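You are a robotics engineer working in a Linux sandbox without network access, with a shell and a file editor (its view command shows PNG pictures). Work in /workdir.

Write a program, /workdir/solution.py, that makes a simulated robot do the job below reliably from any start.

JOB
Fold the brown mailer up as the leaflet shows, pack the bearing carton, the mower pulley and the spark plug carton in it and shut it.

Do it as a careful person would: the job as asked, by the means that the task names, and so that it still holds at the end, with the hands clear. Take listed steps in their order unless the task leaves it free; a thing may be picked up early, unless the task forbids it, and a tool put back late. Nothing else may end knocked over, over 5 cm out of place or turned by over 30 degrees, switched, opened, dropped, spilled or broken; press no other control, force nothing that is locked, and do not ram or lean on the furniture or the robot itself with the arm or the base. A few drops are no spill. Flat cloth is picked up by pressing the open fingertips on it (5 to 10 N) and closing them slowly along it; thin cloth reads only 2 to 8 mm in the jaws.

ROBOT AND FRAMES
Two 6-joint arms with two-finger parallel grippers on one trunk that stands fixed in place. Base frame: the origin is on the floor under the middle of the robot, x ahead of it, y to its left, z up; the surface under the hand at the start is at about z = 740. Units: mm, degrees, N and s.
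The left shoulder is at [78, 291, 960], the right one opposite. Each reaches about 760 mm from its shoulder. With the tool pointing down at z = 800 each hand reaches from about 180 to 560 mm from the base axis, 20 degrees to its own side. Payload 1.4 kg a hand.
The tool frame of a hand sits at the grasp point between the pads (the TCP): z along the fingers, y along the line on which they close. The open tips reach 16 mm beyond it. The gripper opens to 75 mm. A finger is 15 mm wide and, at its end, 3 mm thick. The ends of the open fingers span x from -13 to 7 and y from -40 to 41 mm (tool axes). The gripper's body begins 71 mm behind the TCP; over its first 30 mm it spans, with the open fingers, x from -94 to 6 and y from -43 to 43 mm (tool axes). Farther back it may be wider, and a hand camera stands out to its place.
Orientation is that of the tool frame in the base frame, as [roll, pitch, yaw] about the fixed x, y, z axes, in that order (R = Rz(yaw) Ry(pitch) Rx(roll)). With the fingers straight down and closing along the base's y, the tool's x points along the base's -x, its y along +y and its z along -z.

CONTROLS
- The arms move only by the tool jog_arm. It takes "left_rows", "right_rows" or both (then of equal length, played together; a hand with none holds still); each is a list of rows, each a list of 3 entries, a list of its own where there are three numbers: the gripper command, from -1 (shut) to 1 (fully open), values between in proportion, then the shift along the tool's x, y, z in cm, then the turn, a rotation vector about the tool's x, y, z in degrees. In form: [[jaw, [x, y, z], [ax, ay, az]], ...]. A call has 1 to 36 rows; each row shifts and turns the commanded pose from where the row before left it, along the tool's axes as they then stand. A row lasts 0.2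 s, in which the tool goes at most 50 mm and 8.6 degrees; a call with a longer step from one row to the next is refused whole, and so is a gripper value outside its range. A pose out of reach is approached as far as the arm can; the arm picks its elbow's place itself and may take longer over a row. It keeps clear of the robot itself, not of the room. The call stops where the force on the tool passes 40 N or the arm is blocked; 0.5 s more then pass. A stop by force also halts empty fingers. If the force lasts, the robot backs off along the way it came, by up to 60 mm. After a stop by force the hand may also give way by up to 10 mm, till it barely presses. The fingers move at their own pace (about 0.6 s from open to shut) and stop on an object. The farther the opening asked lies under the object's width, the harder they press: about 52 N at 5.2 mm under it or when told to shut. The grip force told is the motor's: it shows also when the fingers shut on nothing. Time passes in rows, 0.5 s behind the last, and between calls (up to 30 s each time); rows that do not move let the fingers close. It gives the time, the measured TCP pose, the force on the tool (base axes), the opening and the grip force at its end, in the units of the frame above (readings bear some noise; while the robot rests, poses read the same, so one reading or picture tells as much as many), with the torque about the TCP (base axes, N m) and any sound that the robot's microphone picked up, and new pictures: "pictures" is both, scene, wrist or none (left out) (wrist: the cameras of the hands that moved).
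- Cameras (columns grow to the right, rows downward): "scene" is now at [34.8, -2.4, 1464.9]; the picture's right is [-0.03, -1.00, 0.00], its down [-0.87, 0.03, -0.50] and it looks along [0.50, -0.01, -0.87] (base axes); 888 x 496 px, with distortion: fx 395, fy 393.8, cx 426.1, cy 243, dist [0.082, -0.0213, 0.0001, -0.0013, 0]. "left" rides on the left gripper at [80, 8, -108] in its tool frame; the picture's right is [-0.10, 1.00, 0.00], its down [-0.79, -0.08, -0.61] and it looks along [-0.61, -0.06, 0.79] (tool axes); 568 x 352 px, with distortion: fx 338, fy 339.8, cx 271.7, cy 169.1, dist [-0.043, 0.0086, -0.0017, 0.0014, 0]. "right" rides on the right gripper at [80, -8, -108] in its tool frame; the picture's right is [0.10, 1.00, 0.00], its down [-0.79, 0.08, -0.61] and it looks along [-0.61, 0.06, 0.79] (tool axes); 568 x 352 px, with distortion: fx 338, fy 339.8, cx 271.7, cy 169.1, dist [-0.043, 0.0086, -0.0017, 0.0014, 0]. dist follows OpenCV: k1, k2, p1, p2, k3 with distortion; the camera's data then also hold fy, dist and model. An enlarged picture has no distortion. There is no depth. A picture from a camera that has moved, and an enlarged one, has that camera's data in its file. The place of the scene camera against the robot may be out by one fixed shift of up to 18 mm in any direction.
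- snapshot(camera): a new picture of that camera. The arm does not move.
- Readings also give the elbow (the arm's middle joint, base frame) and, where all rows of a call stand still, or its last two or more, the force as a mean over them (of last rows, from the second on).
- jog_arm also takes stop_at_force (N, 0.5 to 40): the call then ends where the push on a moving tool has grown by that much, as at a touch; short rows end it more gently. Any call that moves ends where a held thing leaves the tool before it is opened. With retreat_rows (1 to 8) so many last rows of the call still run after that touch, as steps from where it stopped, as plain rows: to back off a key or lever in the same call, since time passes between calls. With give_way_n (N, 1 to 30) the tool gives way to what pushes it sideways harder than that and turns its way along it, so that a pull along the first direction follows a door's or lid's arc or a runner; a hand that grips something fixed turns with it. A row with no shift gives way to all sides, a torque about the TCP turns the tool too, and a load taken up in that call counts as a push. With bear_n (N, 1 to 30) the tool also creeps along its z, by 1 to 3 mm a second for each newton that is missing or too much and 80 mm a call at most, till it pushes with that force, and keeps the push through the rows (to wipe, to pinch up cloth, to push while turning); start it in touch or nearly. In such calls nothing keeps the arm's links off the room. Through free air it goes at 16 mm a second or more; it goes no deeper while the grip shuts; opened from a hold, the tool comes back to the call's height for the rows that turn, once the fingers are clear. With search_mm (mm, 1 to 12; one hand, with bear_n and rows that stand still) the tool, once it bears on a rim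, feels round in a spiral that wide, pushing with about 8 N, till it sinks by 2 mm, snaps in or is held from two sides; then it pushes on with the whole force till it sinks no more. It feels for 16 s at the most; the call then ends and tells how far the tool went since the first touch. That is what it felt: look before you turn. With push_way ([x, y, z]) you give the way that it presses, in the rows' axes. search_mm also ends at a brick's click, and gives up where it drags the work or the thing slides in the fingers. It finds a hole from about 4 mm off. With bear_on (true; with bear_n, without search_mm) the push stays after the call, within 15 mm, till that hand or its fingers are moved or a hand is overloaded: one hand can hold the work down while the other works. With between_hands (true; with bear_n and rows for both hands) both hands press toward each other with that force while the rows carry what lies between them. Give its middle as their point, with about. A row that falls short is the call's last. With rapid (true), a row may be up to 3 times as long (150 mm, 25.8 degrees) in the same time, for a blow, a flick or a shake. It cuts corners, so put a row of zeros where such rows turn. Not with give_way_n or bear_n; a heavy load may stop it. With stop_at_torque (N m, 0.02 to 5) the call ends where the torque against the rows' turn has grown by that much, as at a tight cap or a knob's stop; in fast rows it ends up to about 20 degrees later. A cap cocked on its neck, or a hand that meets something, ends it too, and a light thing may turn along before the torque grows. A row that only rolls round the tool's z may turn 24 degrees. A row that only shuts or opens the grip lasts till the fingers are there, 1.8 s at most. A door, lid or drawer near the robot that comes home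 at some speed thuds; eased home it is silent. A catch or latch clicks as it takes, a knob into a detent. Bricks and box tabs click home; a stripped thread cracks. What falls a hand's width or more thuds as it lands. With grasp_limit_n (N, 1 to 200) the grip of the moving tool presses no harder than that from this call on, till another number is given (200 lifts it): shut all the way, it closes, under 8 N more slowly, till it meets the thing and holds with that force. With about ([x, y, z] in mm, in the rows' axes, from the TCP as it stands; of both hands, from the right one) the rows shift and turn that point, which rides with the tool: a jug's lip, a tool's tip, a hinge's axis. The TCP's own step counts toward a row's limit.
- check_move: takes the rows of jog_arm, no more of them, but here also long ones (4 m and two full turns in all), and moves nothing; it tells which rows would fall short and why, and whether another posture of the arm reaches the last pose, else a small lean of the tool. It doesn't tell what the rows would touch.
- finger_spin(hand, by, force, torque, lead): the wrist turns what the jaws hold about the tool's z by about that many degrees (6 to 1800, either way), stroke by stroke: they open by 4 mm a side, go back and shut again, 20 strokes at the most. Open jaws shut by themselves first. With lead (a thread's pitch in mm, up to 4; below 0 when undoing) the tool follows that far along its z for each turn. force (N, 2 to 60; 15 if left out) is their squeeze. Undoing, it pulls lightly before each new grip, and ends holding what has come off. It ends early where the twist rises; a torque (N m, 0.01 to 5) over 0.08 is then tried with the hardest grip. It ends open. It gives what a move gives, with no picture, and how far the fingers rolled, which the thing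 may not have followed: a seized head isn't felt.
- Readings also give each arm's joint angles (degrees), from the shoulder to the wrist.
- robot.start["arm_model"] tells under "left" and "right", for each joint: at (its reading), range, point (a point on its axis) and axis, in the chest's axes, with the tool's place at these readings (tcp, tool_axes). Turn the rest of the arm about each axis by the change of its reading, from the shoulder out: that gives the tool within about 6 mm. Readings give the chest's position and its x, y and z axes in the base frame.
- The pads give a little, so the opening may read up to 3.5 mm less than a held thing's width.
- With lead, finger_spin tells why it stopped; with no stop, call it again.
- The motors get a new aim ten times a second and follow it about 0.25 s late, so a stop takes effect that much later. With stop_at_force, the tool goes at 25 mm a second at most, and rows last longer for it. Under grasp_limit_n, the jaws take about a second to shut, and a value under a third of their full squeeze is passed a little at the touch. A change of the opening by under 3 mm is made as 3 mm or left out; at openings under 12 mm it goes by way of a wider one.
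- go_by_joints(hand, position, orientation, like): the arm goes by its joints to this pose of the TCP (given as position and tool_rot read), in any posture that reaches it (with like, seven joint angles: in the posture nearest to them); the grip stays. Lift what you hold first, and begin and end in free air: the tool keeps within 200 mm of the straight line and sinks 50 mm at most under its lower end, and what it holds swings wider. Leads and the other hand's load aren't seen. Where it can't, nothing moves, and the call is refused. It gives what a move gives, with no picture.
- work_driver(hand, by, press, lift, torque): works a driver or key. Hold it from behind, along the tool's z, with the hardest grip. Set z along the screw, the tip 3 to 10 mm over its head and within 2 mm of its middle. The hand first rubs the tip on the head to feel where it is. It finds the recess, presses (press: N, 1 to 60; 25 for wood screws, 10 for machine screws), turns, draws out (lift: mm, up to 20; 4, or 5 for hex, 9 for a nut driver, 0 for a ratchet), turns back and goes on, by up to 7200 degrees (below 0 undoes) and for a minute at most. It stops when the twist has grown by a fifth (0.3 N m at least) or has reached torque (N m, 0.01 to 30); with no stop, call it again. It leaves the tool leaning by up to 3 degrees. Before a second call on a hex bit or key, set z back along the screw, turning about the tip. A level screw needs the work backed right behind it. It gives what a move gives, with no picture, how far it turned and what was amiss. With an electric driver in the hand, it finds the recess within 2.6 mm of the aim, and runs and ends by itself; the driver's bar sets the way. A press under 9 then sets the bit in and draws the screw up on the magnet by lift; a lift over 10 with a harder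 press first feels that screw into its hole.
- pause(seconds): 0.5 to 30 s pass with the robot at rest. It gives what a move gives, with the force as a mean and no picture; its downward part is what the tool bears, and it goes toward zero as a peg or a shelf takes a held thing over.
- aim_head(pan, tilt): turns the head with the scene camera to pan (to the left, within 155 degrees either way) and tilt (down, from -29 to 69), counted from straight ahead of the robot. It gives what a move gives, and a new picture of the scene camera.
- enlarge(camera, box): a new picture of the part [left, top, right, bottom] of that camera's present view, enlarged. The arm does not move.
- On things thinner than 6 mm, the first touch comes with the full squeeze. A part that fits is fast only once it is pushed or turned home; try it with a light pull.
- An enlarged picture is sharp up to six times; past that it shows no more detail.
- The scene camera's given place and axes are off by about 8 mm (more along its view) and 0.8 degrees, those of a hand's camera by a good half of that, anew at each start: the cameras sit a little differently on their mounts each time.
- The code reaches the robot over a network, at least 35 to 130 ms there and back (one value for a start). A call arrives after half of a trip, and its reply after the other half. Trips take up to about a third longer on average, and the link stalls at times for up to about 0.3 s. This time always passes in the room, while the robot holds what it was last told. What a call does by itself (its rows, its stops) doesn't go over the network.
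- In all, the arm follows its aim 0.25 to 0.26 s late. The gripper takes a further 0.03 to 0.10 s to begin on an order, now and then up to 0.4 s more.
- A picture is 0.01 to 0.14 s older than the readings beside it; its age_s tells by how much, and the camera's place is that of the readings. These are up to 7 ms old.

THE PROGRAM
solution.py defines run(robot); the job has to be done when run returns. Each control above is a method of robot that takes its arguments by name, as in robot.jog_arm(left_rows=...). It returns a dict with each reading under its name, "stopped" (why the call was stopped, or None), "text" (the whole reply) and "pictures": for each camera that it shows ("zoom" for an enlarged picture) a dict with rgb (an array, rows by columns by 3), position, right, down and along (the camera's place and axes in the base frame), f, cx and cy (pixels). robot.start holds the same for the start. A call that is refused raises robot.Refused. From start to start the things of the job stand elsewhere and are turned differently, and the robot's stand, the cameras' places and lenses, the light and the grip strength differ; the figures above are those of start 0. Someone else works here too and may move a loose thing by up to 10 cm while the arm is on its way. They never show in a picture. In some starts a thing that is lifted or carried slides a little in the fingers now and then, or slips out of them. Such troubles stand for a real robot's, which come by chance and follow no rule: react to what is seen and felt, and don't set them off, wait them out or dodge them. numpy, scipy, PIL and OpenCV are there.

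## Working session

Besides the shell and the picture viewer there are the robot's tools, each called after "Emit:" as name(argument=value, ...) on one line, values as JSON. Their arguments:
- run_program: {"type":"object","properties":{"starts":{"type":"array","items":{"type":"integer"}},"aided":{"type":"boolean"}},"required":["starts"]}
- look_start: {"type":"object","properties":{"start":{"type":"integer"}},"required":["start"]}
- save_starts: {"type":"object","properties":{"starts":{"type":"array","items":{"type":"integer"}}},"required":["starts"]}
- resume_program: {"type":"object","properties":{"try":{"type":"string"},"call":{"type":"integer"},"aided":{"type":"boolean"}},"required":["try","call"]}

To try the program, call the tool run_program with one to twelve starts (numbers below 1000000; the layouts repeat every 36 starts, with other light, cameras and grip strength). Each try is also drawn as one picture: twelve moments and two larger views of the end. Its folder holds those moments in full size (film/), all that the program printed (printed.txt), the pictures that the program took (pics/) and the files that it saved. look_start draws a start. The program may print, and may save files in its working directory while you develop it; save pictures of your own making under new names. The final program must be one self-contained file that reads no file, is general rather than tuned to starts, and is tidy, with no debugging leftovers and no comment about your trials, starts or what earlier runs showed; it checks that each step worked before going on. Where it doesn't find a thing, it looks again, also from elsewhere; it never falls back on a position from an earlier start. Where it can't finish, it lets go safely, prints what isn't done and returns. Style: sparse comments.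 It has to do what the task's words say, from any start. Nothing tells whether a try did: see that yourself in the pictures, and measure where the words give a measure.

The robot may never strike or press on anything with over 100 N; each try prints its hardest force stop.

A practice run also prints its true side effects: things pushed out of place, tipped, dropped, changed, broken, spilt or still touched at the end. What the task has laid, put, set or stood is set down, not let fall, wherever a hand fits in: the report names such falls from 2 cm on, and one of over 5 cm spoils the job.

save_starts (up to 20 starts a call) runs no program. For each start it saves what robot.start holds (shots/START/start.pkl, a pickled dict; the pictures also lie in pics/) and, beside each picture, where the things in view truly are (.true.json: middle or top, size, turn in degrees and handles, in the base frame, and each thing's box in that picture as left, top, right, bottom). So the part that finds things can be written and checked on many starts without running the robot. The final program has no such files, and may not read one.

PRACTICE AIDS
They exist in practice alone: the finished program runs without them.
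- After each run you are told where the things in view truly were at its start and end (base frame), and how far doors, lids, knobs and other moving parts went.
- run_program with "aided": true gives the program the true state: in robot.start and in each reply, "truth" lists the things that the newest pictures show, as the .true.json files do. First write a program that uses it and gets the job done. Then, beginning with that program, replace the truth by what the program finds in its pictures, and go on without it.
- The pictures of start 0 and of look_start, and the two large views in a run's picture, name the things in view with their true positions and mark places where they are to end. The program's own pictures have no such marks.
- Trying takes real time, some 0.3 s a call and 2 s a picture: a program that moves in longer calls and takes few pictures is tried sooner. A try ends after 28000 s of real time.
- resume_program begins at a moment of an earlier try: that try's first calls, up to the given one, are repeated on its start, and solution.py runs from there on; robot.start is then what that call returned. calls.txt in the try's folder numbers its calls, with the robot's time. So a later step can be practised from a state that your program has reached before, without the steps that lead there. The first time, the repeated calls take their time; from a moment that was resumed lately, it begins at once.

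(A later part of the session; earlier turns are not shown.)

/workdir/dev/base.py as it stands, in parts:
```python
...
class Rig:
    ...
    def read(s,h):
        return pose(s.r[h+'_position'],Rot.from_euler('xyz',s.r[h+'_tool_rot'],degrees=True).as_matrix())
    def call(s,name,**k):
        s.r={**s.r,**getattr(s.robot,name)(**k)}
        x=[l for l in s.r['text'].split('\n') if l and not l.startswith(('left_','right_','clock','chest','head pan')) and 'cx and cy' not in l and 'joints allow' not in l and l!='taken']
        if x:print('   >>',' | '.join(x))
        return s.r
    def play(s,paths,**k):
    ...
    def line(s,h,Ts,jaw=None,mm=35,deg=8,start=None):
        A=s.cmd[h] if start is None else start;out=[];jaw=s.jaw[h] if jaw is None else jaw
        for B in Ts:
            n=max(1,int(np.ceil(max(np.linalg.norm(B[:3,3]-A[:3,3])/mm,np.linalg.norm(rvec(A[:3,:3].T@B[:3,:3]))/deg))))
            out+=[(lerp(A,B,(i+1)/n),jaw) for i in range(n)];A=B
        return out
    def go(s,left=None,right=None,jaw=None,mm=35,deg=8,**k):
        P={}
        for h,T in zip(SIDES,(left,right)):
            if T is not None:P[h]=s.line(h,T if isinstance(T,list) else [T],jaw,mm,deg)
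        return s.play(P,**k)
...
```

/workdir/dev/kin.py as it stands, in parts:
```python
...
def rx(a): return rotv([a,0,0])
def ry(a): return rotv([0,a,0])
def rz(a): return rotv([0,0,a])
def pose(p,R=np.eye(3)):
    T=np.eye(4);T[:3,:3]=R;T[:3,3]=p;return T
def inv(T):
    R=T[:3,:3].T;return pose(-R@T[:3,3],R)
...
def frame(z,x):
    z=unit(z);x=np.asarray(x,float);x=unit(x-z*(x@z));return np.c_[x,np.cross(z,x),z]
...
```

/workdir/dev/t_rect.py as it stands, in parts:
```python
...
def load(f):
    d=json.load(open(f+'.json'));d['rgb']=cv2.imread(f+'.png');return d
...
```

```bash
cd /workdir/dev; cat b.sh kin.py base.py x.py e2.py
```

```text
#!/bin/bash
# build solution.py from dev parts
cd /workdir; cat $(for f in "$@"; do echo dev/$f.py; done) > solution.py; python3 -m py_compile solution.py
import numpy as np
from scipy.spatial.transform import Rotation as Rot

def rotv(v):
    return Rot.from_rotvec(np.radians(v)).as_matrix()
def rx(a): return rotv([a,0,0])
def ry(a): return rotv([0,a,0])
def rz(a): return rotv([0,0,a])
def pose(p,R=np.eye(3)):
    T=np.eye(4);T[:3,:3]=R;T[:3,3]=p;return T
def inv(T):
    R=T[:3,:3].T;return pose(-R@T[:3,3],R)
def unit(v):
    v=np.asarray(v,float);return v/np.linalg.norm(v)
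def rvec(R): return np.degrees(Rot.from_matrix(R).as_rotvec())
def frame(z,x):
    z=unit(z);x=np.asarray(x,float);x=unit(x-z*(x@z));return np.c_[x,np.cross(z,x),z]
DOWN=np.diag([-1.,1,-1])
LO=np.array([-148,-88,2,-88,2,-118.]);HI=np.array([173,118,175,88,178,118.])
def fk(side,q,all=False):
    s=1 if side=='left' else -1
    R=rz(-s*q[0]);p=np.array([60,300*s,960.])+R@[20,0,0];P=[p]
    R=R@ry(q[1]);p=p+R@[0,0,264];P.append(p)
    R=R@ry(q[2]-90);p=p+R@[245,0,60];P.append(p)
    R=R@ry(q[3]);p=p+R@[74,0,0];P.append(p)
    R=R@rz(s*(q[4]-90))@rx(-s*q[5])
    T=pose(p+R@[166.3,0,-44],R@np.array([[0,0,1],[0,1,0],[-1,0,0.]]))
    return (T,P) if all else T
def ik(side,T):
    s=1 if side=='left' else -1
    w=T[:3,3]+T[:3,:3]@[-44,0,-166.3]
    d=w-[60,300*s,960];a=np.arctan2(d[1],d[0]);Rb=rz(np.degrees(a))
    M=Rb.T@T[:3,:3]@np.array([[0,0,1],[0,1,0],[-1,0,0.]]).T
    e=M[:,0];yaw=np.degrees(np.arcsin(np.clip(e[1],-1,1)));pit=np.degrees(np.arctan2(-e[2],e[0]))
    if pit<-120:pit+=360
    N=(ry(pit)@rz(yaw)).T@M;roll=np.degrees(np.arctan2(N[2,1],N[1,1]))
    c=Rb.T@d-[20,0,0]-ry(pit)@[74,0,0];r=np.hypot(c[0],c[2]);L=np.hypot(245,60)
    k=(r*r-264**2-L*L)/(2*264*L)
    if abs(k)>1:return None
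    b=np.arccos(k);q1=np.degrees(np.arctan2(c[0],c[2])-np.arctan2(L*np.sin(b),264+L*np.cos(b)))
    q2=np.degrees(b+np.arctan2(60,245))
    return np.array([-s*np.degrees(a),q1,q2,pit-q1-q2+90,90+s*yaw,-s*roll])
def margin(side,T):
    q=ik(side,T)
    if q is None:return -99
    return min((q-np.maximum(LO,[-999,-999,20,-999,-999,-999])).min(),(HI-q).min())
SIDES=('left','right')
np.set_printoptions(precision=1,suppress=True,linewidth=200)
def lerp(A,B,t):
    return pose(A[:3,3]+t*(B[:3,3]-A[:3,3]),A[:3,:3]@rotv(t*rvec(A[:3,:3].T@B[:3,:3])))
class Rig:
    def __init__(s,robot):
        s.robot=robot;s.r=robot.start
        s.cmd={h:s.read(h) for h in SIDES};s.jaw={h:s.r[h+'_grip_width']/37.5-1 for h in SIDES}
    def read(s,h):
        return pose(s.r[h+'_position'],Rot.from_euler('xyz',s.r[h+'_tool_rot'],degrees=True).as_matrix())
    def call(s,name,**k):
        s.r={**s.r,**getattr(s.robot,name)(**k)}
        x=[l for l in s.r['text'].split('\n') if l and not l.startswith(('left_','right_','clock','chest','head pan')) and 'cx and cy' not in l and 'joints allow' not in l and l!='taken']
        if x:print('   >>',' | '.join(x))
        return s.r
    def play(s,paths,**k):
        n=max(len(p) for p in paths.values())
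        for i in range(0,n,36):
            a={}
            for h,p in paths.items():
                p=p+[p[-1]]*(n-len(p));rows=[]
                for T,j in p[i:i+36]:
                    D=inv(s.cmd[h])@T;rows.append([float(j),(D[:3,3]/10).tolist(),rvec(D[:3,:3]).tolist()]);s.cmd[h]=T;s.jaw[h]=j
                a[h+'_rows']=rows
            kk=dict(k)
            if i+36<n:kk.pop('pictures',None)
            s.call('jog_arm',**a,**kk)
            if s.r['stopped'] or 'out of reach' in s.r['text']:
                print('STOP',s.r['stopped'])
                for h in paths:s.cmd[h]=s.read(h)
                break
        return s.r
    def line(s,h,Ts,jaw=None,mm=35,deg=8,start=None):
        A=s.cmd[h] if start is None else start;out=[];jaw=s.jaw[h] if jaw is None else jaw
        for B in Ts:
            n=max(1,int(np.ceil(max(np.linalg.norm(B[:3,3]-A[:3,3])/mm,np.linalg.norm(rvec(A[:3,:3].T@B[:3,:3]))/deg))))
            out+=[(lerp(A,B,(i+1)/n),jaw) for i in range(n)];A=B
        return out
    def go(s,left=None,right=None,jaw=None,mm=35,deg=8,**k):
        P={}
        for h,T in zip(SIDES,(left,right)):
            if T is not None:P[h]=s.line(h,T if isinstance(T,list) else [T],jaw,mm,deg)
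        return s.play(P,**k)
    def show(s,tag='',hs=SIDES):
        for h in hs:
            T=s.read(h);C=s.cmd[h]
            print(tag,h[0],'t%.1f'%s.r['clock'],'p',T[:3,3],'err',T[:3,3]-C[:3,3],rvec(T[:3,:3]@C[:3,:3].T),'F',np.array(s.r[h+'_ft_force']),'w',s.r[h+'_grip_width'])
TIP=np.array([2,0,16.])
def sind(a):return np.sin(np.radians(a))
def cosd(a):return np.cos(np.radians(a))
def truth(g):
    return {t['name'].replace('brown mailer ',''):t for t in g.r.get('truth',[])}
def report(g,tag,shot=True):
    if shot:g.call('snapshot',camera='scene')
    T=truth(g);m=T.get('brown mailer')
    ab=lambda n:''.join(w[0] for w in n.split())
    print(tag,m and (m['centre'],m['yaw'],m['tilt']),' '.join('%s=%.1f'%(ab(n),t['now']) for n,t in sorted(T.items()) if 'now' in t and abs(t['now'])>0.5))
def mframe(g):
    m=truth(g)['brown mailer'];return pose([*m['centre'][:2],740],rz(m['yaw']))
def tool(M,p,z,x):
    R=frame(z,x);return M@pose(np.array(p,float)-R@TIP,R)
def run(robot):
    g=Rig(robot);M=mframe(g)
    L=lambda p:tool(M,p,[sind(15),0,-cosd(15)],[0,-1,0])
    R=lambda p,t=12:tool(M,p,[-sind(t),0,-cosd(t)],[0,-1,0])@pose([0,37.5,0])
    g.play({'left':g.line('left',[L([-60,0,40])],-1),'right':g.line('right',[R([265,0,60])],1)})
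    g.go(left=L([-60,0,0]))
    g.go(left=[g.cmd['left']]*8,bear_n=28,bear_on=True,push_way=(g.cmd['left'][:3,:3].T@[0,0,-1]).tolist())
    def st(tag):
        T=g.read('right');F=M[:3,:3].T@g.r['right_ft_force']
        report(g,'%s tip %s F %s'%(tag,(inv(M)@T@[2,-37.5,16,1])[:3],F),False)
    g.go(right=R([262,0,-4]));g.go(right=R([220,0,-4]),mm=10)
    P=lambda a,r=42,l=8,c=178,v=0:R([c+r*cosd(a)-l*sind(a),v,r*sind(a)+l*cosd(a)])
    g.go(right=[P(a,42+a/8) for a in range(0,71,10)],mm=3)
    g.go(right=[R([225,0,70]),R([270,0,70]),R([270,0,5]),R([240,0,3])],mm=20)
    A=lambda a0,a1:[P(a,48,0) for a in np.linspace(a0,a1,int(abs(a1-a0)/12)+2)]
    for a,t in ((110,0),(110,25),(110,0),(110,0),(150,0),(185,0),(200,5)):
        g.go(right=A(15,a),pictures='wrist')
        if t:g.call('pause',seconds=t)
        st('%d %ds'%(a,t))
        g.go(right=A(a,15),pictures='scene');st('   rel')
    # back ear
    g.go(right=[R([250,0,20]),R([250,100,30]),R([190,100,30]),R([182,100,-4])]);g.go(right=R([145,100,-4]),mm=10)
    for a in (20,40,60):
        g.go(right=[P(b,42+b/8,6,105,100) for b in (a-20,a-10,a)],mm=3,pictures='wrist');st('ear %d'%a)
    g.go(right=[R([160,100,70]),R([190,100,70])],pictures='wrist');st('rel')
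```

View /workdir/start0/pics/000_scene.png

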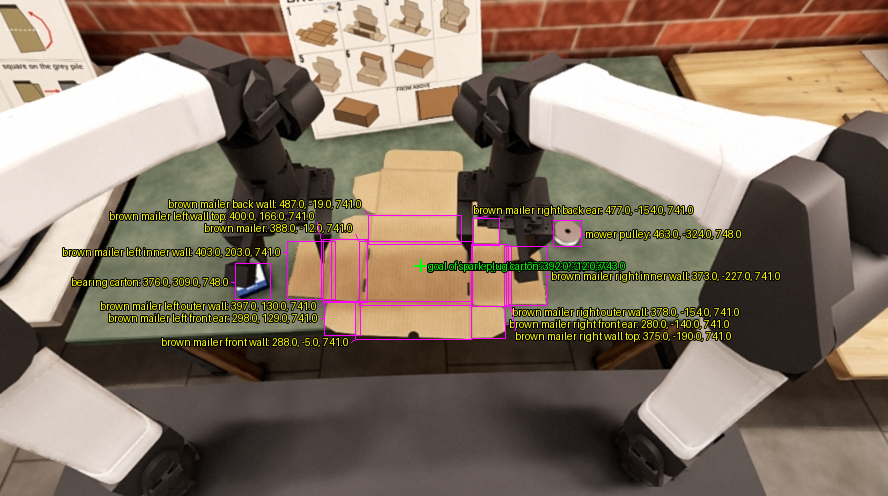

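```bash
cd /workdir; ls runs/018_start0 runs/018_start0/pics runs/018_start0/film; cat runs/018_start0/printed.txt | head -40; cat shots/0/pics/000_scene.true.json | python3 -c "
import json,sys
d=json.load(sys.stdin)
for t in (d if isinstance(d,list) else d.get('things',d)): print(t)
"
```

```text
runs/018_start0:
calls.txt
film
film.png
pics
printed.txt
solution.py

runs/018_start0/film:
00_0s.png
01_5s.png
02_18s.png
03_21s.png
04_49s.png
05_56s.png
06_60s.png
07_74s.png
08_84s.png
09_88s.png
10_99s.png
11_99s.png

runs/018_start0/pics:
000_left.json
000_left.png
000_right.json
000_right.png
000_scene.json
000_scene.png
010_right.json
010_right.png
012_scene.json
012_scene.png
013_right.json
013_right.png
016_scene.json
016_scene.png
017_right.json
017_right.png
018_scene.json
018_scene.png
019_right.json
019_right.png
020_scene.json
020_scene.png
021_right.json
021_right.png
022_scene.json
022_scene.png
023_right.json
023_right.png
024_scene.json
024_scene.png
025_right.json
025_right.png
028_scene.json
028_scene.png
031_right.json
031_right.png
033_right.json
033_right.png
034_right.json
034_right.png
035_right.json
035_right.png
110 0s tip [178.3  -1.   46.5] F [ 5.1 -5.4  2.3] ([388.0, -12.0, 741.0], -94.0, 0) riw=24.3 row=12.7 rwt=45.4
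   rel tip [227.7   0.9  15. ] F [ 0.1 -0.8  1.2] ([388.0, -12.0, 741.0], -94.0, 0) riw=11.7 row=1.6 rwt=24.2
110 25s tip [177.1  -1.5  46.4] F [ 3.1 -1.4  0.9] ([388.0, -12.0, 741.0], -94.0, 0) riw=21.8 row=10.3 rwt=53.3
   rel tip [226.7   1.1  15.6] F [-0.3  1.   2.2] ([388.0, -12.0, 741.0], -94.0, 0) riw=9.7 rwt=29.6
110 0s tip [175.8  -0.8  46.1] F [ 5.1 -3.7  1.1] ([388.0, -12.0, 741.0], -94.0, 0) riw=19.8 row=7.0 rwt=62.0
   rel tip [225.9   1.   14.5] F [-0.4  0.3  2.7] ([388.0, -13.0, 741.0], -94.0, 0) riw=9.5 rwt=30.9
110 0s tip [174.8  -1.   45.6] F [ 3.6 -1.8  1.2] ([388.0, -13.0, 741.0], -94.0, 0) riw=19.6 row=5.4 rwt=65.7
   rel tip [226.8   0.6  15. ] F [0.2 1.1 0.7] ([388.0, -13.0, 741.0], -94.0, 0) riw=9.4 rwt=32.6
150 0s tip [146.9  -2.   29. ] F [ 1.7 -0.1  3.3] ([388.0, -13.0, 741.0], -94.0, 0) riw=19.9 rwt=116.2
   rel tip [226.5   1.4  15. ] F [-0.4  0.5  1.4] ([388.0, -13.0, 741.0], -94.0, 0) riw=9.5 row=0.8 rwt=58.5
185 0s tip [133.8  -0.7   5.4] F [ 1.4 -4.7  5.7] ([388.0, -13.0, 741.0], -94.0, 0) riw=23.6 rwt=154.6
   rel tip [225.7   0.6  15. ] F [-0.1  0.5  1.1] ([388.0, -13.0, 741.0], -94.0, 0) riw=9.9 rwt=81.5
200 5s tip [132.6  -0.8   4.1] F [ 0.4 -1.7 10.8] ([388.0, -13.0, 741.0], -94.0, 0) riw=25.6 rwt=154.3
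   rel tip [225.5   1.2  14.9] F [-0.4  0.1  0.5] ([388.0, -13.0, 741.0], -94.0, 0) riw=11.6 rwt=88.9
ear 20 tip [152.4  99.   16.1] F [ 0.4 -1.2 -1. ] ([388.0, -13.0, 741.0], -94.0, 0) riw=9.1 rwt=72.8
ear 40 tip [143.7 100.3  29.3] F [ 0.4 -1.2 -1.4] ([388.0, -13.0, 741.0], -94.0, 0) riw=9.1 rwt=72.8
ear 60 tip [130.3 101.1  43.5] F [ 0.3 -1.   0.2] ([388.0, -13.0, 741.0], -94.0, 0) riw=9.1 rwt=72.8
rel tip [191.7  99.6  67.1] F [-0.5  0.2  0.3] ([388.0, -13.0, 741.0], -94.0, 0) riw=9.1 rwt=72.8
{'name': 'brown mailer', 'centre': [388.0, -12.0, 741.0], 'size': [216.0, 133.0, 3.0], 'yaw': -94.0, 'tilt': 0, 'foot_top_z': [740.0, 743.0], 'box': [359, 241, 472, 305]}
{'name': 'bearing carton', 'centre': [376.0, 309.0, 748.0], 'size': [54.0, 54.0, 16.0], 'yaw': 115.0, 'tilt': 0, 'foot_top_z': [740.0, 756.0], 'box': [235, 263, 270, 299]}
{'name': 'brown mailer inside', 'top': [392.0, -12.0, 743.0], 'size': [172.0, 106.0], 'yaw': -94.0}
{'name': 'mower pulley', 'centre': [463.0, -324.0, 748.0], 'size': [54.0, 54.0, 16.0], 'yaw': 122.0, 'tilt': 0, 'foot_top_z': [740.0, 756.0], 'box': [553, 220, 581, 246]}
{'name': 'spark plug carton', 'centre': [600.0, 239.0, 749.0], 'size': [84.0, 30.0, 18.0], 'yaw': 174.0, 'tilt': 0, 'foot_top_z': [740.0, 758.0]}
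{'name': 'brown mailer right front ear', 'centre': [280.0, -140.0, 741.0], 'handles': [[282.0, -164.0, 741.0]], 'moves': 'turns', 'axis': [-1.0, 0.07, 0.0], 'pivot': [280.0, -110.0, 741.0], 'now': -0.0, 'shut_open': [90.0, 0.0], 'box': [471, 306, 505, 338]}
{'name': 'brown mailer right outer wall', 'centre': [378.0, -154.0, 741.0], 'moves': 'turns', 'axis': [-1.0, 0.07, 0.0], 'pivot': [380.0, -120.0, 741.0], 'now': 0.0, 'shut_open': [90.0, 0.0], 'box': [471, 244, 508, 306]}
{'name': 'brown mailer right wall top', 'centre': [375.0, -190.0, 741.0], 'moves': 'turns', 'axis': [-1.0, 0.07, 0.0], 'pivot': [375.0, -187.0, 741.0], 'now': 0.0, 'shut_open': [90.0, 0.0], 'box': [504, 246, 511, 305]}
{'name': 'brown mailer left front ear', 'centre': [298.0, 129.0, 741.0], 'handles': [[304.0, 154.0, 741.0]], 'moves': 'turns', 'axis': [1.0, -0.07, 0.0], 'pivot': [294.0, 100.0, 741.0], 'now': -0.0, 'shut_open': [90.0, 0.0], 'box': [324, 301, 360, 335]}
{'name': 'brown mailer right inner wall', 'centre': [373.0, -227.0, 741.0], 'handles': [[371.0, -252.0, 741.0]], 'moves': 'turns', 'axis': [-1.0, 0.07, 0.0], 'pivot': [375.0, -194.0, 741.0], 'now': 0.0, 'shut_open': [90.0, 0.0], 'box': [506, 246, 547, 305]}
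{'name': 'brown mailer front wall', 'centre': [288.0, -5.0, 741.0], 'moves': 'turns', 'axis': [0.07, 1.0, 0.0], 'pivot': [321.0, -7.0, 741.0], 'now': 0.0, 'shut_open': [90.0, 0.0], 'box': [355, 301, 471, 339]}
{'name': 'brown mailer left outer wall', 'centre': [397.0, 130.0, 741.0], 'moves': 'turns', 'axis': [1.0, -0.07, 0.0], 'pivot': [395.0, 96.0, 741.0], 'now': 0.0, 'shut_open': [90.0, 0.0], 'box': [323, 239, 367, 302]}
{'name': 'brown mailer left wall top', 'centre': [400.0, 166.0, 741.0], 'moves': 'turns', 'axis': [1.0, -0.07, 0.0], 'pivot': [400.0, 163.0, 741.0], 'now': 0.0, 'shut_open': [90.0, 0.0], 'box': [321, 241, 335, 299]}
{'name': 'brown mailer left inner wall', 'centre': [403.0, 203.0, 741.0], 'handles': [[404.0, 228.0, 741.0]], 'moves': 'turns', 'axis': [1.0, -0.07, 0.0], 'pivot': [400.0, 170.0, 741.0], 'now': 0.0, 'shut_open': [90.0, 0.0], 'box': [287, 241, 331, 299]}
{'name': 'brown mailer right back ear', 'centre': [477.0, -154.0, 741.0], 'handles': [[471.0, -178.0, 741.0]], 'moves': 'turns', 'axis': [-1.0, 0.07, 0.0], 'pivot': [481.0, -124.0, 741.0], 'now': 0.0, 'shut_open': [90.0, 0.0], 'box': [473, 218, 499, 245]}
{'name': 'brown mailer back wall', 'centre': [487.0, -19.0, 741.0], 'moves': 'turns', 'axis': [-0.07, -1.0, 0.0], 'pivot': [454.0, -17.0, 741.0], 'now': -0.0, 'shut_open': [90.0, 0.0], 'box': [368, 215, 461, 244]}
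```

```bash
cd /workdir; ls -la pics runs/002_start0/pics runs/003_start0/pics | head -80
```

```text
pics:
total 1428
drwxr-xr-x 2 agent agent    4096 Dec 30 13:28 .
drwxr-xr-x 8 agent agent    4096 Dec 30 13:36 ..
-rw-r--r-- 1 agent agent   76764 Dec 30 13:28 c0.png
-rw-r--r-- 1 agent agent   75870 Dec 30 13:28 c1.png
-rw-r--r-- 1 agent agent   75174 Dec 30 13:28 c2.png
-rw-r--r-- 1 agent agent 1217376 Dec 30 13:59 m.png

runs/002_start0/pics:
total 2336
drwxr-xr-x 2 agent agent   4096 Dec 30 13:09 .
drwxr-xr-x 4 agent agent   4096 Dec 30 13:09 ..
-rw-r--r-- 1 agent agent    274 Jan  1  1970 000_left.json
-rw-r--r-- 1 agent agent 303042 Jan  1  1970 000_left.png
-rw-r--r-- 1 agent agent    275 Jan  1  1970 000_right.json
-rw-r--r-- 1 agent agent 276513 Jan  1  1970 000_right.png
-rw-r--r-- 1 agent agent    272 Jan  1  1970 000_scene.json
-rw-r--r-- 1 agent agent 586955 Jan  1  1970 000_scene.png
-rw-r--r-- 1 agent agent    268 Jan  1  1970 001_scene.json
-rw-r--r-- 1 agent agent 606829 Jan  1  1970 001_scene.png
-rw-r--r-- 1 agent agent    190 Jan  1  1970 002_zoom.json
-rw-r--r-- 1 agent agent 579080 Jan  1  1970 002_zoom.png

runs/003_start0/pics:
total 4556
drwxr-xr-x 2 agent agent   4096 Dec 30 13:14 .
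drwxr-xr-x 4 agent agent   4096 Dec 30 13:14 ..
-rw-r--r-- 1 agent agent    274 Jan  1  1970 000_left.json
-rw-r--r-- 1 agent agent 303042 Jan  1  1970 000_left.png
-rw-r--r-- 1 agent agent    275 Jan  1  1970 000_right.json
-rw-r--r-- 1 agent agent 276513 Jan  1  1970 000_right.png
-rw-r--r-- 1 agent agent    272 Jan  1  1970 000_scene.json
-rw-r--r-- 1 agent agent 586955 Jan  1  1970 000_scene.png
-rw-r--r-- 1 agent agent    268 Jan  1  1970 001_scene.json
-rw-r--r-- 1 agent agent 606829 Jan  1  1970 001_scene.png
-rw-r--r-- 1 agent agent    192 Jan  1  1970 002_zoom.json
-rw-r--r-- 1 agent agent 590282 Jan  1  1970 002_zoom.png
-rw-r--r-- 1 agent agent    191 Jan  1  1970 003_zoom.json
-rw-r--r-- 1 agent agent 553690 Jan  1  1970 003_zoom.png
-rw-r--r-- 1 agent agent    192 Jan  1  1970 004_zoom.json
-rw-r--r-- 1 agent agent 572204 Jan  1  1970 004_zoom.png
-rw-r--r-- 1 agent agent    191 Jan  1  1970 005_zoom.json
-rw-r--r-- 1 agent agent 552183 Jan  1  1970 005_zoom.png
-rw-r--r-- 1 agent agent    192 Jan  1  1970 006_zoom.json
-rw-r--r-- 1 agent agent 561104 Jan  1  1970 006_zoom.png
```

View /workdir/runs/002_start0/pics/002_zoom.png

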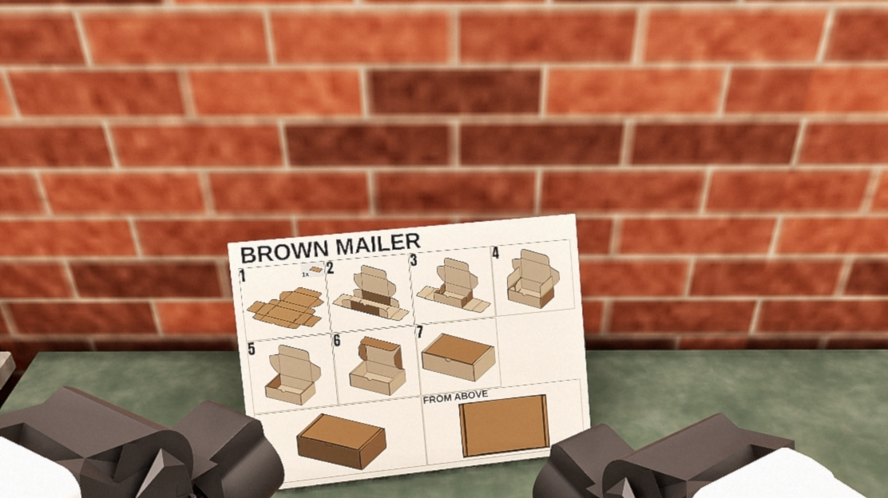

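View /workdir/runs/003_start0/pics/002_zoom.png

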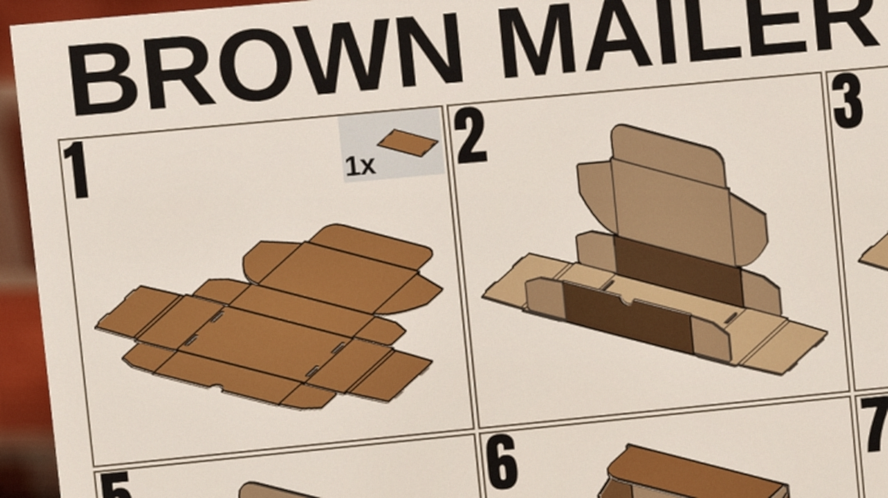

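```bash
cd /workdir; cat dev/mont.py; cat dev/t_rect.py; python3 - <<'E'
import json,glob
for s in range(20):
    d=json.load(open(f'shots/{s}/pics/000_scene.true.json'))
    d=d if isinstance(d,list) else d.get('things',d)
    T={t['name']:t for t in d}
    f=lambda n:(T[n]['centre'][:2]+[T[n]['yaw']]) if n in T else None
    print(s,f('brown mailer'),f('bearing carton'),f('mower pulley'),f('spark plug carton'),[n for n in T if 'mailer' not in n and n not in('bearing carton','mower pulley','spark plug carton')])
E
```

```text
#!/usr/bin/env python3
# usage: mont.py cols width files...  -> pics/m.png
import sys,os
from PIL import Image,ImageDraw
c=int(sys.argv[1]);W=int(sys.argv[2]);fs=sys.argv[3:]
ims=[Image.open(f).convert('RGB') for f in fs]
ims=[i.resize((W,int(i.height*W/i.width)),Image.LANCZOS) for i in ims]
rows=[ims[i:i+c] for i in range(0,len(ims),c)];H=[max(i.height for i in r) for r in rows]
M=Image.new('RGB',(W*c,sum(H)));d=ImageDraw.Draw(M);k=0
for a,r in enumerate(rows):
    for b,i in enumerate(r):
        M.paste(i,(b*W,sum(H[:a])));d.text((b*W+3,sum(H[:a])+2),os.path.basename(fs[k])[:-4],fill=(0,255,255));k+=1
M.save('/workdir/pics/m.png')
import sys;sys.path.insert(0,'dev')
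from kin import *
import json,cv2
def load(f):
    d=json.load(open(f+'.json'));d['rgb']=cv2.imread(f+'.png');return d
def proj(d,P):
    Q=(P-np.array(d['position']))@np.array([d['right'],d['down'],d['along']]).T
    return np.stack([d['cx']+d['f']*Q[...,0]/Q[...,2],d['cy']+d.get('fy',d['f'])*Q[...,1]/Q[...,2]],-1)
def rect(d,T,x0,x1,y0,y1,s,step=20):
    X,Y=np.meshgrid(np.arange(x0,x1,1/s),np.arange(y1,y0,-1/s));P=np.stack([X,Y,0*X],-1)@T[:3,:3].T+T[:3,3]
    m=proj(d,P).astype(np.float32);im=cv2.remap(d['rgb'],m[...,0],m[...,1],cv2.INTER_CUBIC)
    if step:
      o=im.copy()
      for x in range(int(np.ceil(x0/step))*step,x1,step):
        cv2.line(o,(int((x-x0)*s),0),(int((x-x0)*s),9999),(255,255,0),1);cv2.putText(im,str(x),(int((x-x0)*s)+2,12),0,.4,(0,0,255));cv2.putText(o,str(x),(int((x-x0)*s)+2,12),0,.4,(0,0,255))
      for y in range(int(np.ceil(y0/step))*step,y1,step):
        cv2.line(o,(0,int((y1-y)*s)),(9999,int((y1-y)*s)),(255,255,0),1);cv2.putText(im,str(y),(2,int((y1-y)*s)-2),0,.4,(0,0,255));cv2.putText(o,str(y),(2,int((y1-y)*s)-2),0,.4,(0,0,255))
      im=cv2.addWeighted(im,.6,o,.4,0)
    return im
if __name__=='__main__':
    D='runs/004_start0/pics/'
    Td=pose([276,20.8,1048.3],np.eye(3));st=json.load(open(D+'000_scene.json'));al=np.array(st['along'])
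    Rd=frame([0,1,0],-np.cross(al,[0,1,0]));Re=frame([0,1,0],al)
    a=rect(load(D+'026_zoom'),pose([276,20.8,1048.3],np.c_[-Rd[:,2],-Rd[:,0],np.cross(Rd[:,2],Rd[:,0])]),-30,230,-110,120,3)
    b=rect(load(D+'029_zoom'),pose([275.4,21,1049.7],np.c_[-Re[:,2],Re[:,1],np.cross(-Re[:,2],Re[:,1])]),-30,230,-110,120,3)
    cv2.imwrite('pics/m.png',np.hstack([a,b]))
    # mailer outline
    d=load(D+'002_zoom');T=pose([388,-12,743],rz(-94))
    im=rect(d,T,-280,280,-160,350,3,0);hsv=cv2.cvtColor(im,cv2.COLOR_BGR2HSV).astype(int)
    m=((im[...,2].astype(int)-im[...,1])>12)&(im[...,2]>130)
    cs,h=cv2.findContours(m.astype(np.uint8),cv2.RETR_CCOMP,cv2.CHAIN_APPROX_NONE)
    k=np.argmax([cv2.contourArea(c) for c in cs])
    f=lambda c:np.round(np.c_[c[:,0,0]/3-280,350-c[:,0,1]/3],1).tolist()
    print(f(cv2.approxPolyDP(cs[k],2.5,True)))
    for c,hh in zip(cs,h[0]):
        if hh[3]==k and cv2.contourArea(c)>300:print('hole',f(cv2.approxPolyDP(c,4,True)))
0 [388.0, -12.0, -94.0] [376.0, 309.0, 115.0] [463.0, -324.0, 122.0] [600.0, 239.0, 174.0] []
1 [429.0, 109.0, 107.0] [343.0, 512.0, -20.0] [234.0, -258.0, 72.0] [298.0, 371.0, 16.0] []
2 [371.0, -79.0, -80.0] [492.0, 233.0, -120.0] [397.0, -492.0, -57.0] [383.0, 245.0, 13.0] []
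3 [335.0, 138.0, -98.0] [560.0, 487.0, 74.0] [289.0, -176.0, 104.0] [519.0, 373.0, 127.0] []
4 [380.0, 22.0, -113.0] [474.0, 450.0, 149.0] [439.0, -238.0, -97.0] [417.0, 341.0, 128.0] []
5 [304.0, -58.0, -114.0] [290.0, 401.0, 100.0] [356.0, -369.0, -23.0] [357.0, 273.0, -131.0] []
6 [278.0, -77.0, -84.0] [355.0, 356.0, 123.0] [202.0, -427.0, -24.0] [456.0, 193.0, -27.0] []
7 [367.0, -46.0, -90.0] [418.0, 270.0, 34.0] [452.0, -342.0, -23.0] [492.0, 403.0, -170.0] []
8 [392.0, 139.0, -142.0] [384.0, 350.0, -32.0] [324.0, -265.0, 59.0] [574.0, 395.0, -29.0] []
9 [414.0, -40.0, -116.0] [575.0, 208.0, -22.0] [473.0, -323.0, -135.0] [521.0, 380.0, -83.0] []
10 [404.0, 58.0, -77.0] [528.0, 290.0, -109.0] [612.0, -262.0, 143.0] [437.0, 425.0, -170.0] []
11 [361.0, -31.0, -75.0] [323.0, 301.0, 91.0] [471.0, -490.0, 11.0] [646.0, 334.0, -9.0] []
12 [451.0, -38.0, -122.0] [418.0, 362.0, -17.0] [528.0, -384.0, -104.0] [711.0, 186.0, 78.0] []
13 [477.0, -64.0, 1.0] [383.0, 391.0, 54.0] [388.0, -251.0, -158.0] [560.0, 352.0, 3.0] []
14 [404.0, 30.0, -103.0] [528.0, 395.0, 25.0] [522.0, -257.0, -150.0] [411.0, 325.0, 174.0] []
15 [438.0, 21.0, -59.0] [467.0, 273.0, 169.0] [386.0, -269.0, 143.0] [412.0, 408.0, 97.0] []
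16 [355.0, -42.0, -92.0] [589.0, 314.0, 68.0] [491.0, -350.0, 64.0] [554.0, 194.0, 170.0] []
17 [331.0, -66.0, -113.0] [303.0, 299.0, 11.0] [298.0, -400.0, -26.0] [568.0, 214.0, 145.0] []
18 [395.0, 31.0, -106.0] [647.0, 210.0, -154.0] [505.0, -436.0, 0.0] [398.0, 374.0, 93.0] []
19 [328.0, 70.0, -69.0] [535.0, 364.0, -177.0] [418.0, -434.0, 130.0] [281.0, 415.0, 180.0] []
```

```bash
cd /workdir
python3 dev/mont.py 4 440 $(for s in 0 1 2 3 4 5 6 7 8 9 10 11 12 13 14 15 16 17 18 19; do echo shots/$s/pics/000_scene.png; done)
```

```text
(no output)
```

View /workdir/pics/m.png

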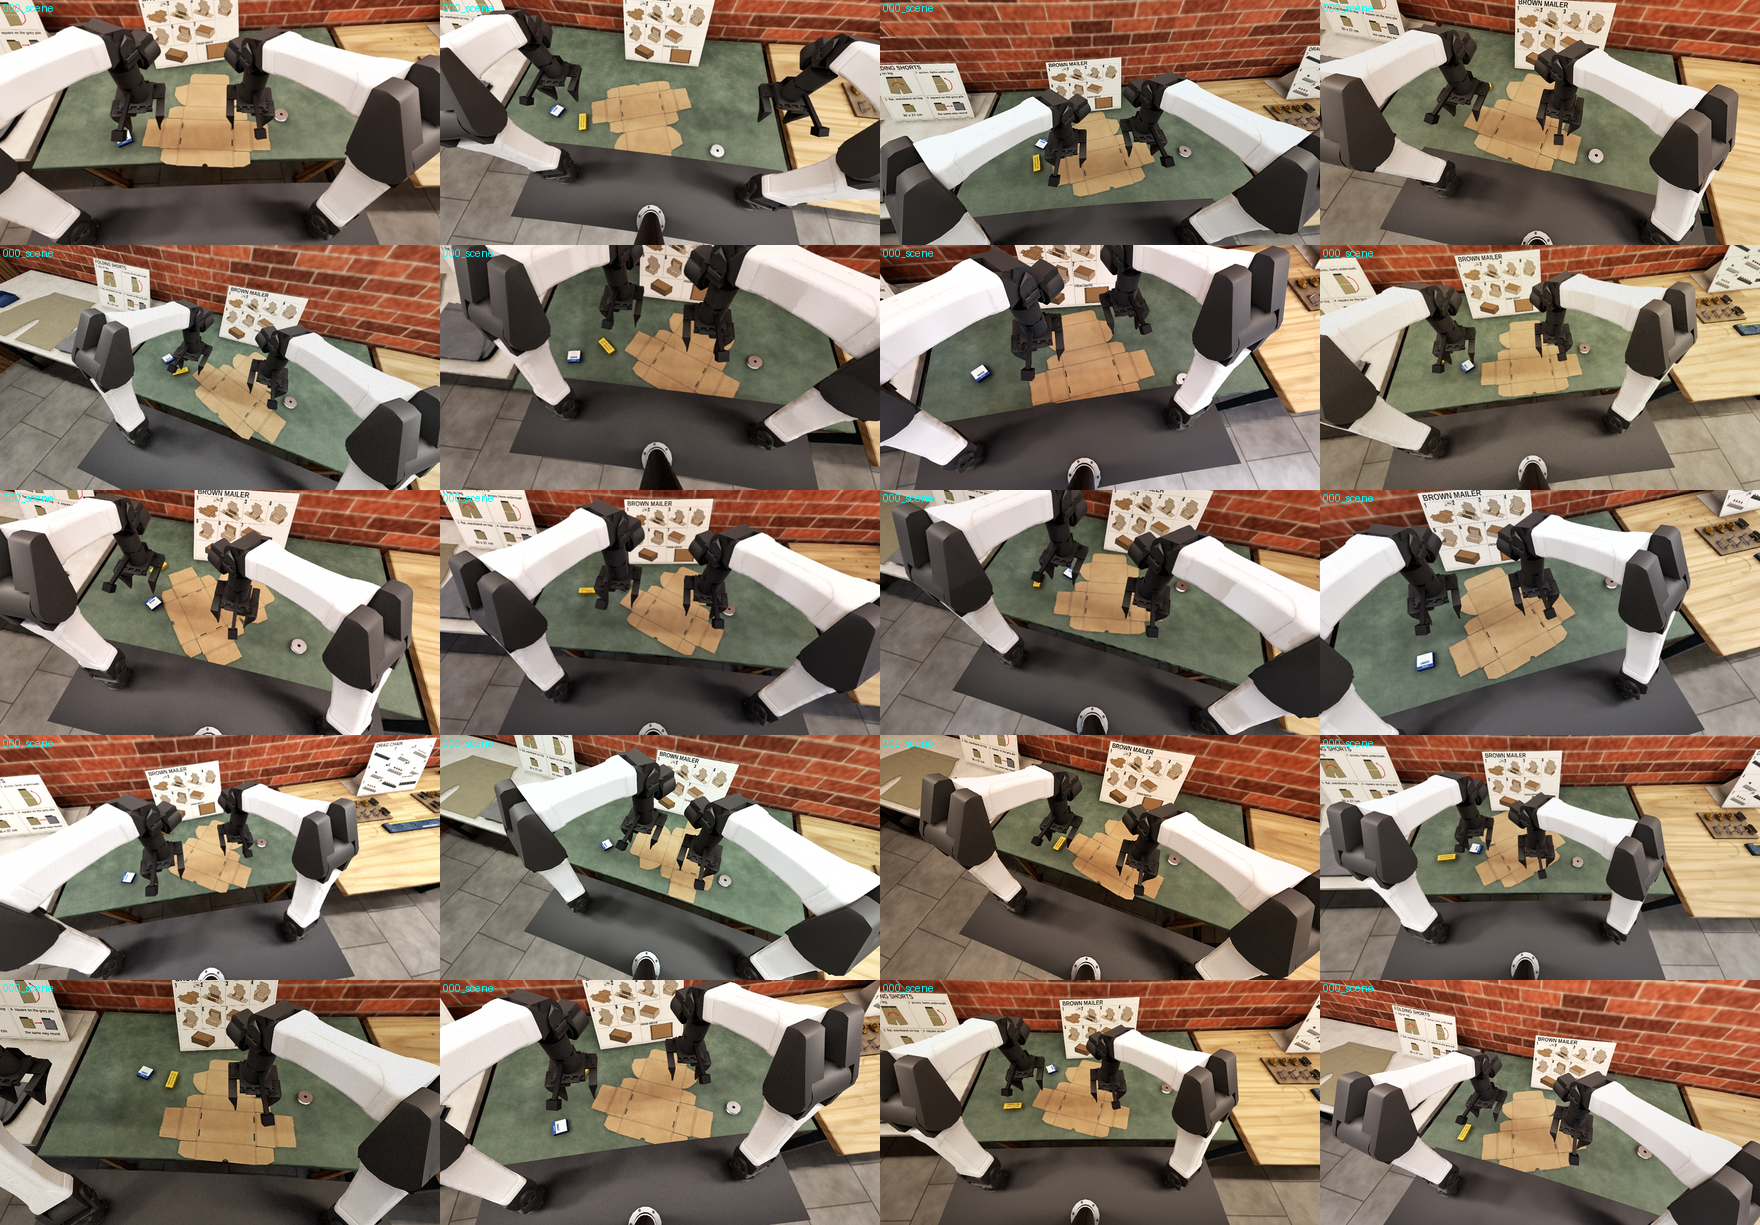

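```bash
cd /workdir; cat > dev/x.py <<'E'
TIP=np.array([2,0,16.])
def sind(a):return np.sin(np.radians(a))
def cosd(a):return np.cos(np.radians(a))
def truth(g):
    return {t['name'].replace('brown mailer ',''):t for t in g.r.get('truth',[])}
def report(g,tag,shot=True):
    if shot:g.call('snapshot',camera='scene')
    T=truth(g);m=T.get('brown mailer')
    ab=lambda n:''.join(w[0] for w in n.split())
    print(tag,m and (m['centre'],m['yaw'],m['tilt']),' '.join('%s=%.0f'%(ab(n),t['now']) for n,t in sorted(T.items()) if 'now' in t and abs(t['now'])>0.9))
def mframe(g):
    m=truth(g)['brown mailer'];return pose([*m['centre'][:2],740],rz(m['yaw']))
def tl(p,z,x,y=0):
    R=frame(z,x);return pose(np.array(p,float)-R@(TIP+[0,y,0]),R)
def tool(M,p,z,x):return M@tl(p,z,x)
def about(p,R):
    p=np.array(p,float);return pose(p-R@p,R)
def wall(s,a):return about([0,s*66.5,1.5],rx(s*a))
def flap(u,a):return about([u,0,1.5],ry(-a))
def lidh(a):return about([0,133.2,1.5],rx(a))
def mir(T):return np.diag([-1.,1,1,1])@T@np.diag([1.,-1,1,1])
def st(g,M,tag,h='right',y=0,shot=False):
    T=g.read(h);F=M[:3,:3].T@g.r[h+'_ft_force'];C=g.cmd[h];q=np.r_[TIP+[0,y,0],1]
    report(g,'%s tip %s cmd %s F %s w%.0f'%(tag,(inv(M)@T@q)[:3].round(),(inv(M)@C@q)[:3].round(),F,g.r[h+'_grip_width']),shot)
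def bear(g,h,n=25):
    g.go(**{h:[g.cmd[h]]*8},bear_n=n,bear_on=True,push_way=(g.cmd[h][:3,:3].T@[0,0,-1]).tolist())
E
cat > dev/e3.py <<'E'
def run(robot):
    g=Rig(robot);M=mframe(g)
    L=lambda p:tool(M,p,[sind(20),0,-cosd(20)],[0,-1,0])
    R=lambda p,t=12,f=0:M@tl(p,[-sind(t),sind(f),-cosd(t)],[0,-1,0],-37.5)
    g.play({'left':g.line('left',[L([-20,0,40])],-1),'right':g.line('right',[R([182,93,60])],1)})
    g.go(left=L([-20,0,0]));bear(g,'left')
    g.go(right=R([180,93,-4]));g.go(right=R([148,93,-4]),mm=10,pictures='wrist');st(g,M,'push',y=-37.5)
    P=lambda a,r,l,t=12:R([105+r*cosd(a)-l*sind(a),93,r*sind(a)+l*cosd(a)],t)
    g.go(right=[P(a,43+a/8,6) for a in range(0,31,10)],mm=3,pictures='wrist');st(g,M,'30',y=-37.5)
    g.go(right=[P(a,43+a/8,6) for a in range(40,61,10)],mm=3,pictures='wrist');st(g,M,'60',y=-37.5)
    g.go(right=[P(60,75,-5),R([190,93,60]),R([190,93,8],40)],mm=15,pictures='wrist');st(g,M,'rel',y=-37.5)
    # scoop and pinch
    G=lambda th,ph,y=0:M@wall(1,th)@flap(105,ph)@tl([140,100,1.5],[-1,0,0],[0,-1,0],y)
    g.go(right=[R([150,98,8],40),G(0,50,-37.5)],mm=10,pictures='wrist');st(g,M,'scoop',y=-37.5)
    g.play({'right':[(G(0,50,-37.5*k),2*k-1) for k in (.8,.6,.4,.2,0,0,0)]},pictures='wrist');st(g,M,'pinch')
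    for a in (20,40,58):
        g.go(right=[G(b,50) for b in np.linspace(a-15,a,4)],pictures='both');st(g,M,'wall %d'%a)
    g.go(right=[G(b,40) for b in (50,40,30)],pictures='wrist');st(g,M,'back')
    g.go(right=[g.cmd['right']]*3,jaw=0)
    g.go(right=g.cmd['right']@pose([0,0,-60]),pictures='both');st(g,M,'rel')
E
dev/b.sh kin base x e3
```

```text
(no output)
```

Emit:
run_program(starts=[0], aided=true)

```text
start 0: the program ran to its end; ended at 28 s after 16 calls; force stops 0; side effects: spares box is still touched; picture: runs/019_start0/film.png
truly, at the start (base frame, mm): brown mailer middle [388.0, -12.0, 741.0], turned -94.0 degrees; bearing carton middle [376.0, 309.0, 748.0], turned 115.0 degrees; brown mailer inside top [392.0, -12.0, 743.0], turned -94.0 degrees; mower pulley middle [463.0, -324.0, 748.0], turned 122.0 degrees; spark plug carton middle [600.0, 239.0, 749.0], turned 174.0 degrees; brown mailer right front ear middle [280.0, -140.0, 741.0], turned to -0.0 degrees (shut 90.0, open 0.0); brown mailer right outer wall middle [378.0, -154.0, 741.0], turned to 0.0 degrees (shut 90.0, open 0.0); brown mailer right wall top middle [375.0, -190.0, 741.0], turned to 0.0 degrees (shut 90.0, open 0.0); brown mailer left front ear middle [298.0, 129.0, 741.0], turned to -0.0 degrees (shut 90.0, open 0.0); brown mailer right inner wall middle [373.0, -227.0, 741.0], turned to 0.0 degrees (shut 90.0, open 0.0); brown mailer front wall middle [288.0, -5.0, 741.0], turned to 0.0 degrees (shut 90.0, open 0.0); brown mailer left outer wall middle [397.0, 130.0, 741.0], turned to 0.0 degrees (shut 90.0, open 0.0); brown mailer left wall top middle [400.0, 166.0, 741.0], turned to 0.0 degrees (shut 90.0, open 0.0); brown mailer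 left inner wall middle [403.0, 203.0, 741.0], turned to 0.0 degrees (shut 90.0, open 0.0); brown mailer right back ear middle [477.0, -154.0, 741.0], turned to 0.0 degrees (shut 90.0, open 0.0); brown mailer back wall middle [487.0, -19.0, 741.0], turned to -0.0 degrees (shut 90.0, open 0.0)
truly, at the end (base frame, mm): brown mailer middle [389.0, -14.0, 741.0], turned -94.0 degrees; bearing carton middle [376.0, 309.0, 748.0], turned 115.0 degrees; brown mailer inside top [393.0, -14.0, 743.0], turned -94.0 degrees; mower pulley middle [463.0, -324.0, 748.0], turned 122.0 degrees; spark plug carton middle [600.0, 239.0, 749.0], turned 174.0 degrees; brown mailer back wall middle [489.0, -21.0, 741.0], turned to 0.0 degrees (shut 90.0, open 0.0); brown mailer right back ear middle [478.0, -155.0, 744.0], turned to 5.2 degrees (shut 90.0, open 0.0); brown mailer right wall top middle [376.0, -192.0, 742.0], turned to -0.0 degrees (shut 90.0, open 0.0); brown mailer right inner wall middle [374.0, -229.0, 742.0], turned to -0.0 degrees (shut 90.0, open 0.0); brown mailer right outer wall middle [379.0, -156.0, 742.0], turned to 0.0 degrees (shut 90.0, open 0.0); brown mailer left outer wall middle [399.0, 128.0, 742.0], turned to 0.0 degrees (shut 90.0, open 0.0); brown mailer front wall middle [289.0, -7.0, 742.0], turned to 0.0 degrees (shut 90.0, open 0.0); brown mailer left back ear middle [497.0, 114.0, 742.0], turned to 0.0 degrees (shut 90.0, open 0.0); brown mailer left wall top middle [401.0, 164.0, 742.0], turned to -0.0 degrees (shut 90.0, open 0.0); brown mailer left front ear middle [300.0, 127.0, 742.0], turned to 0.0 degrees (shut 90.0, open 0.0); brown mailer right lid wing middle [579.0, -150.0, 742.0], turned to 0.0 degrees (shut 90.0, open 0.0)
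truly, parts that move: brown mailer right front ear turns from 90 (shut) to 0 (open) degrees: -0 at the start, -0 to -0 on the way, 0 at the end; brown mailer right outer wall turns from 90 (shut) to 0 (open) degrees: 0 at the start, 0 to 0 on the way, 0 at the end; brown mailer right wall top turns from 90 (shut) to 0 (open) degrees: 0 at the start, 0 to 0 on the way, -0 at the end; brown mailer left front ear turns from 90 (shut) to 0 (open) degrees: -0 at the start, -0 to -0 on the way, 0 at the end; brown mailer right inner wall turns from 90 (shut) to 0 (open) degrees: 0 at the start, 0 to 0 on the way, -0 at the end; brown mailer front wall turns from 90 (shut) to 0 (open) degrees: 0 at the start, 0 to 0 on the way, 0 at the end; brown mailer left outer wall turns from 90 (shut) to 0 (open) degrees: 0 at the start, 0 to 0 on the way, 0 at the end; brown mailer left wall top turns from 90 (shut) to 0 (open) degrees: 0 at the start, 0 to 0 on the way, -0 at the end
push tip [165.  94.  -1.] cmd [148.  93.  -4.] F [ 4.3 -4.5  2.2] w75 ([389.0, -14.0, 741.0], -94.0, 0) 
30 tip [161.  93.  21.] cmd [142.  93.  29.] F [ 2.6  0.2 -3.7] w75 ([389.0, -14.0, 741.0], -94.0, 0) rbe=19
60 tip [130.  94.  44.] cmd [125.  93.  47.] F [ 0.7 -1.5 -0.1] w75 ([389.0, -14.0, 741.0], -94.0, 0) rbe=6
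rel tip [190.  94.  10.] cmd [190.  93.   8.] F [-0.5  1.1  1.2] w75 ([389.0, -14.0, 741.0], -94.0, 0) rbe=6
scoop tip [129.  98.  24.] cmd [127. 100.  28.] F [ 1.2 -0.9 -0.4] w75 ([389.0, -14.0, 741.0], -94.0, 0) rbe=5
pinch tip [128. 102.  32.] cmd [127. 100.  28.] F [-0.6 -0.3  1.1] w0 ([389.0, -14.0, 741.0], -94.0, 0) rbe=5
wall 20 tip [128.  88.  36.] cmd [127.  89.  38.] F [-0.2  6.5 -3.4] w0 ([389.0, -14.0, 741.0], -94.0, 0) rbe=5
wall 40 tip [128.  74.  42.] cmd [127.  75.  44.] F [-0.7  1.7 -4.4] w0 ([389.0, -14.0, 741.0], -94.0, 0) rbe=5
wall 58 tip [128.  64.  47.] cmd [127.  62.  44.] F [-0.6  1.   3.3] w0 ([389.0, -14.0, 741.0], -94.0, 0) rbe=5
back tip [132.  84.  39.] cmd [132.  84.  38.] F [-0.3 -4.2  1.8] w0 ([389.0, -14.0, 741.0], -94.0, 0) rbe=5
rel tip [178.  67.  70.] cmd [178.  65.  71.] F [ 0.4  2.7 -2.2] w38 ([389.0, -14.0, 741.0], -94.0, 0) rbe=5
```

```bash
cd /workdir; ls runs/019_start0/pics | grep png | tr '\n' ' '; cat runs/019_start0/calls.txt | cut -c1-150 | head -8; python3 dev/mont.py 2 700 runs/019_start0/pics/00[56]_right.png
```

```text
000_left.png 000_right.png 000_scene.png 006_right.png 007_right.png 009_right.png 010_right.png 011_right.png 013_right.png 014_right.png 014_scene.png 015_right.png 015_scene.png 016_right.png 016_scene.png 017_right.png 019_right.png 019_scene.png 1 2.2 s jog_arm
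2 3.1 s jog_arm
3 5.3 s jog_arm
4 6.5 s jog_arm
5 7.9 s jog_arm
6 11.0 s jog_arm
7 13.4 s jog_arm
8 15.7 s jog_arm
```

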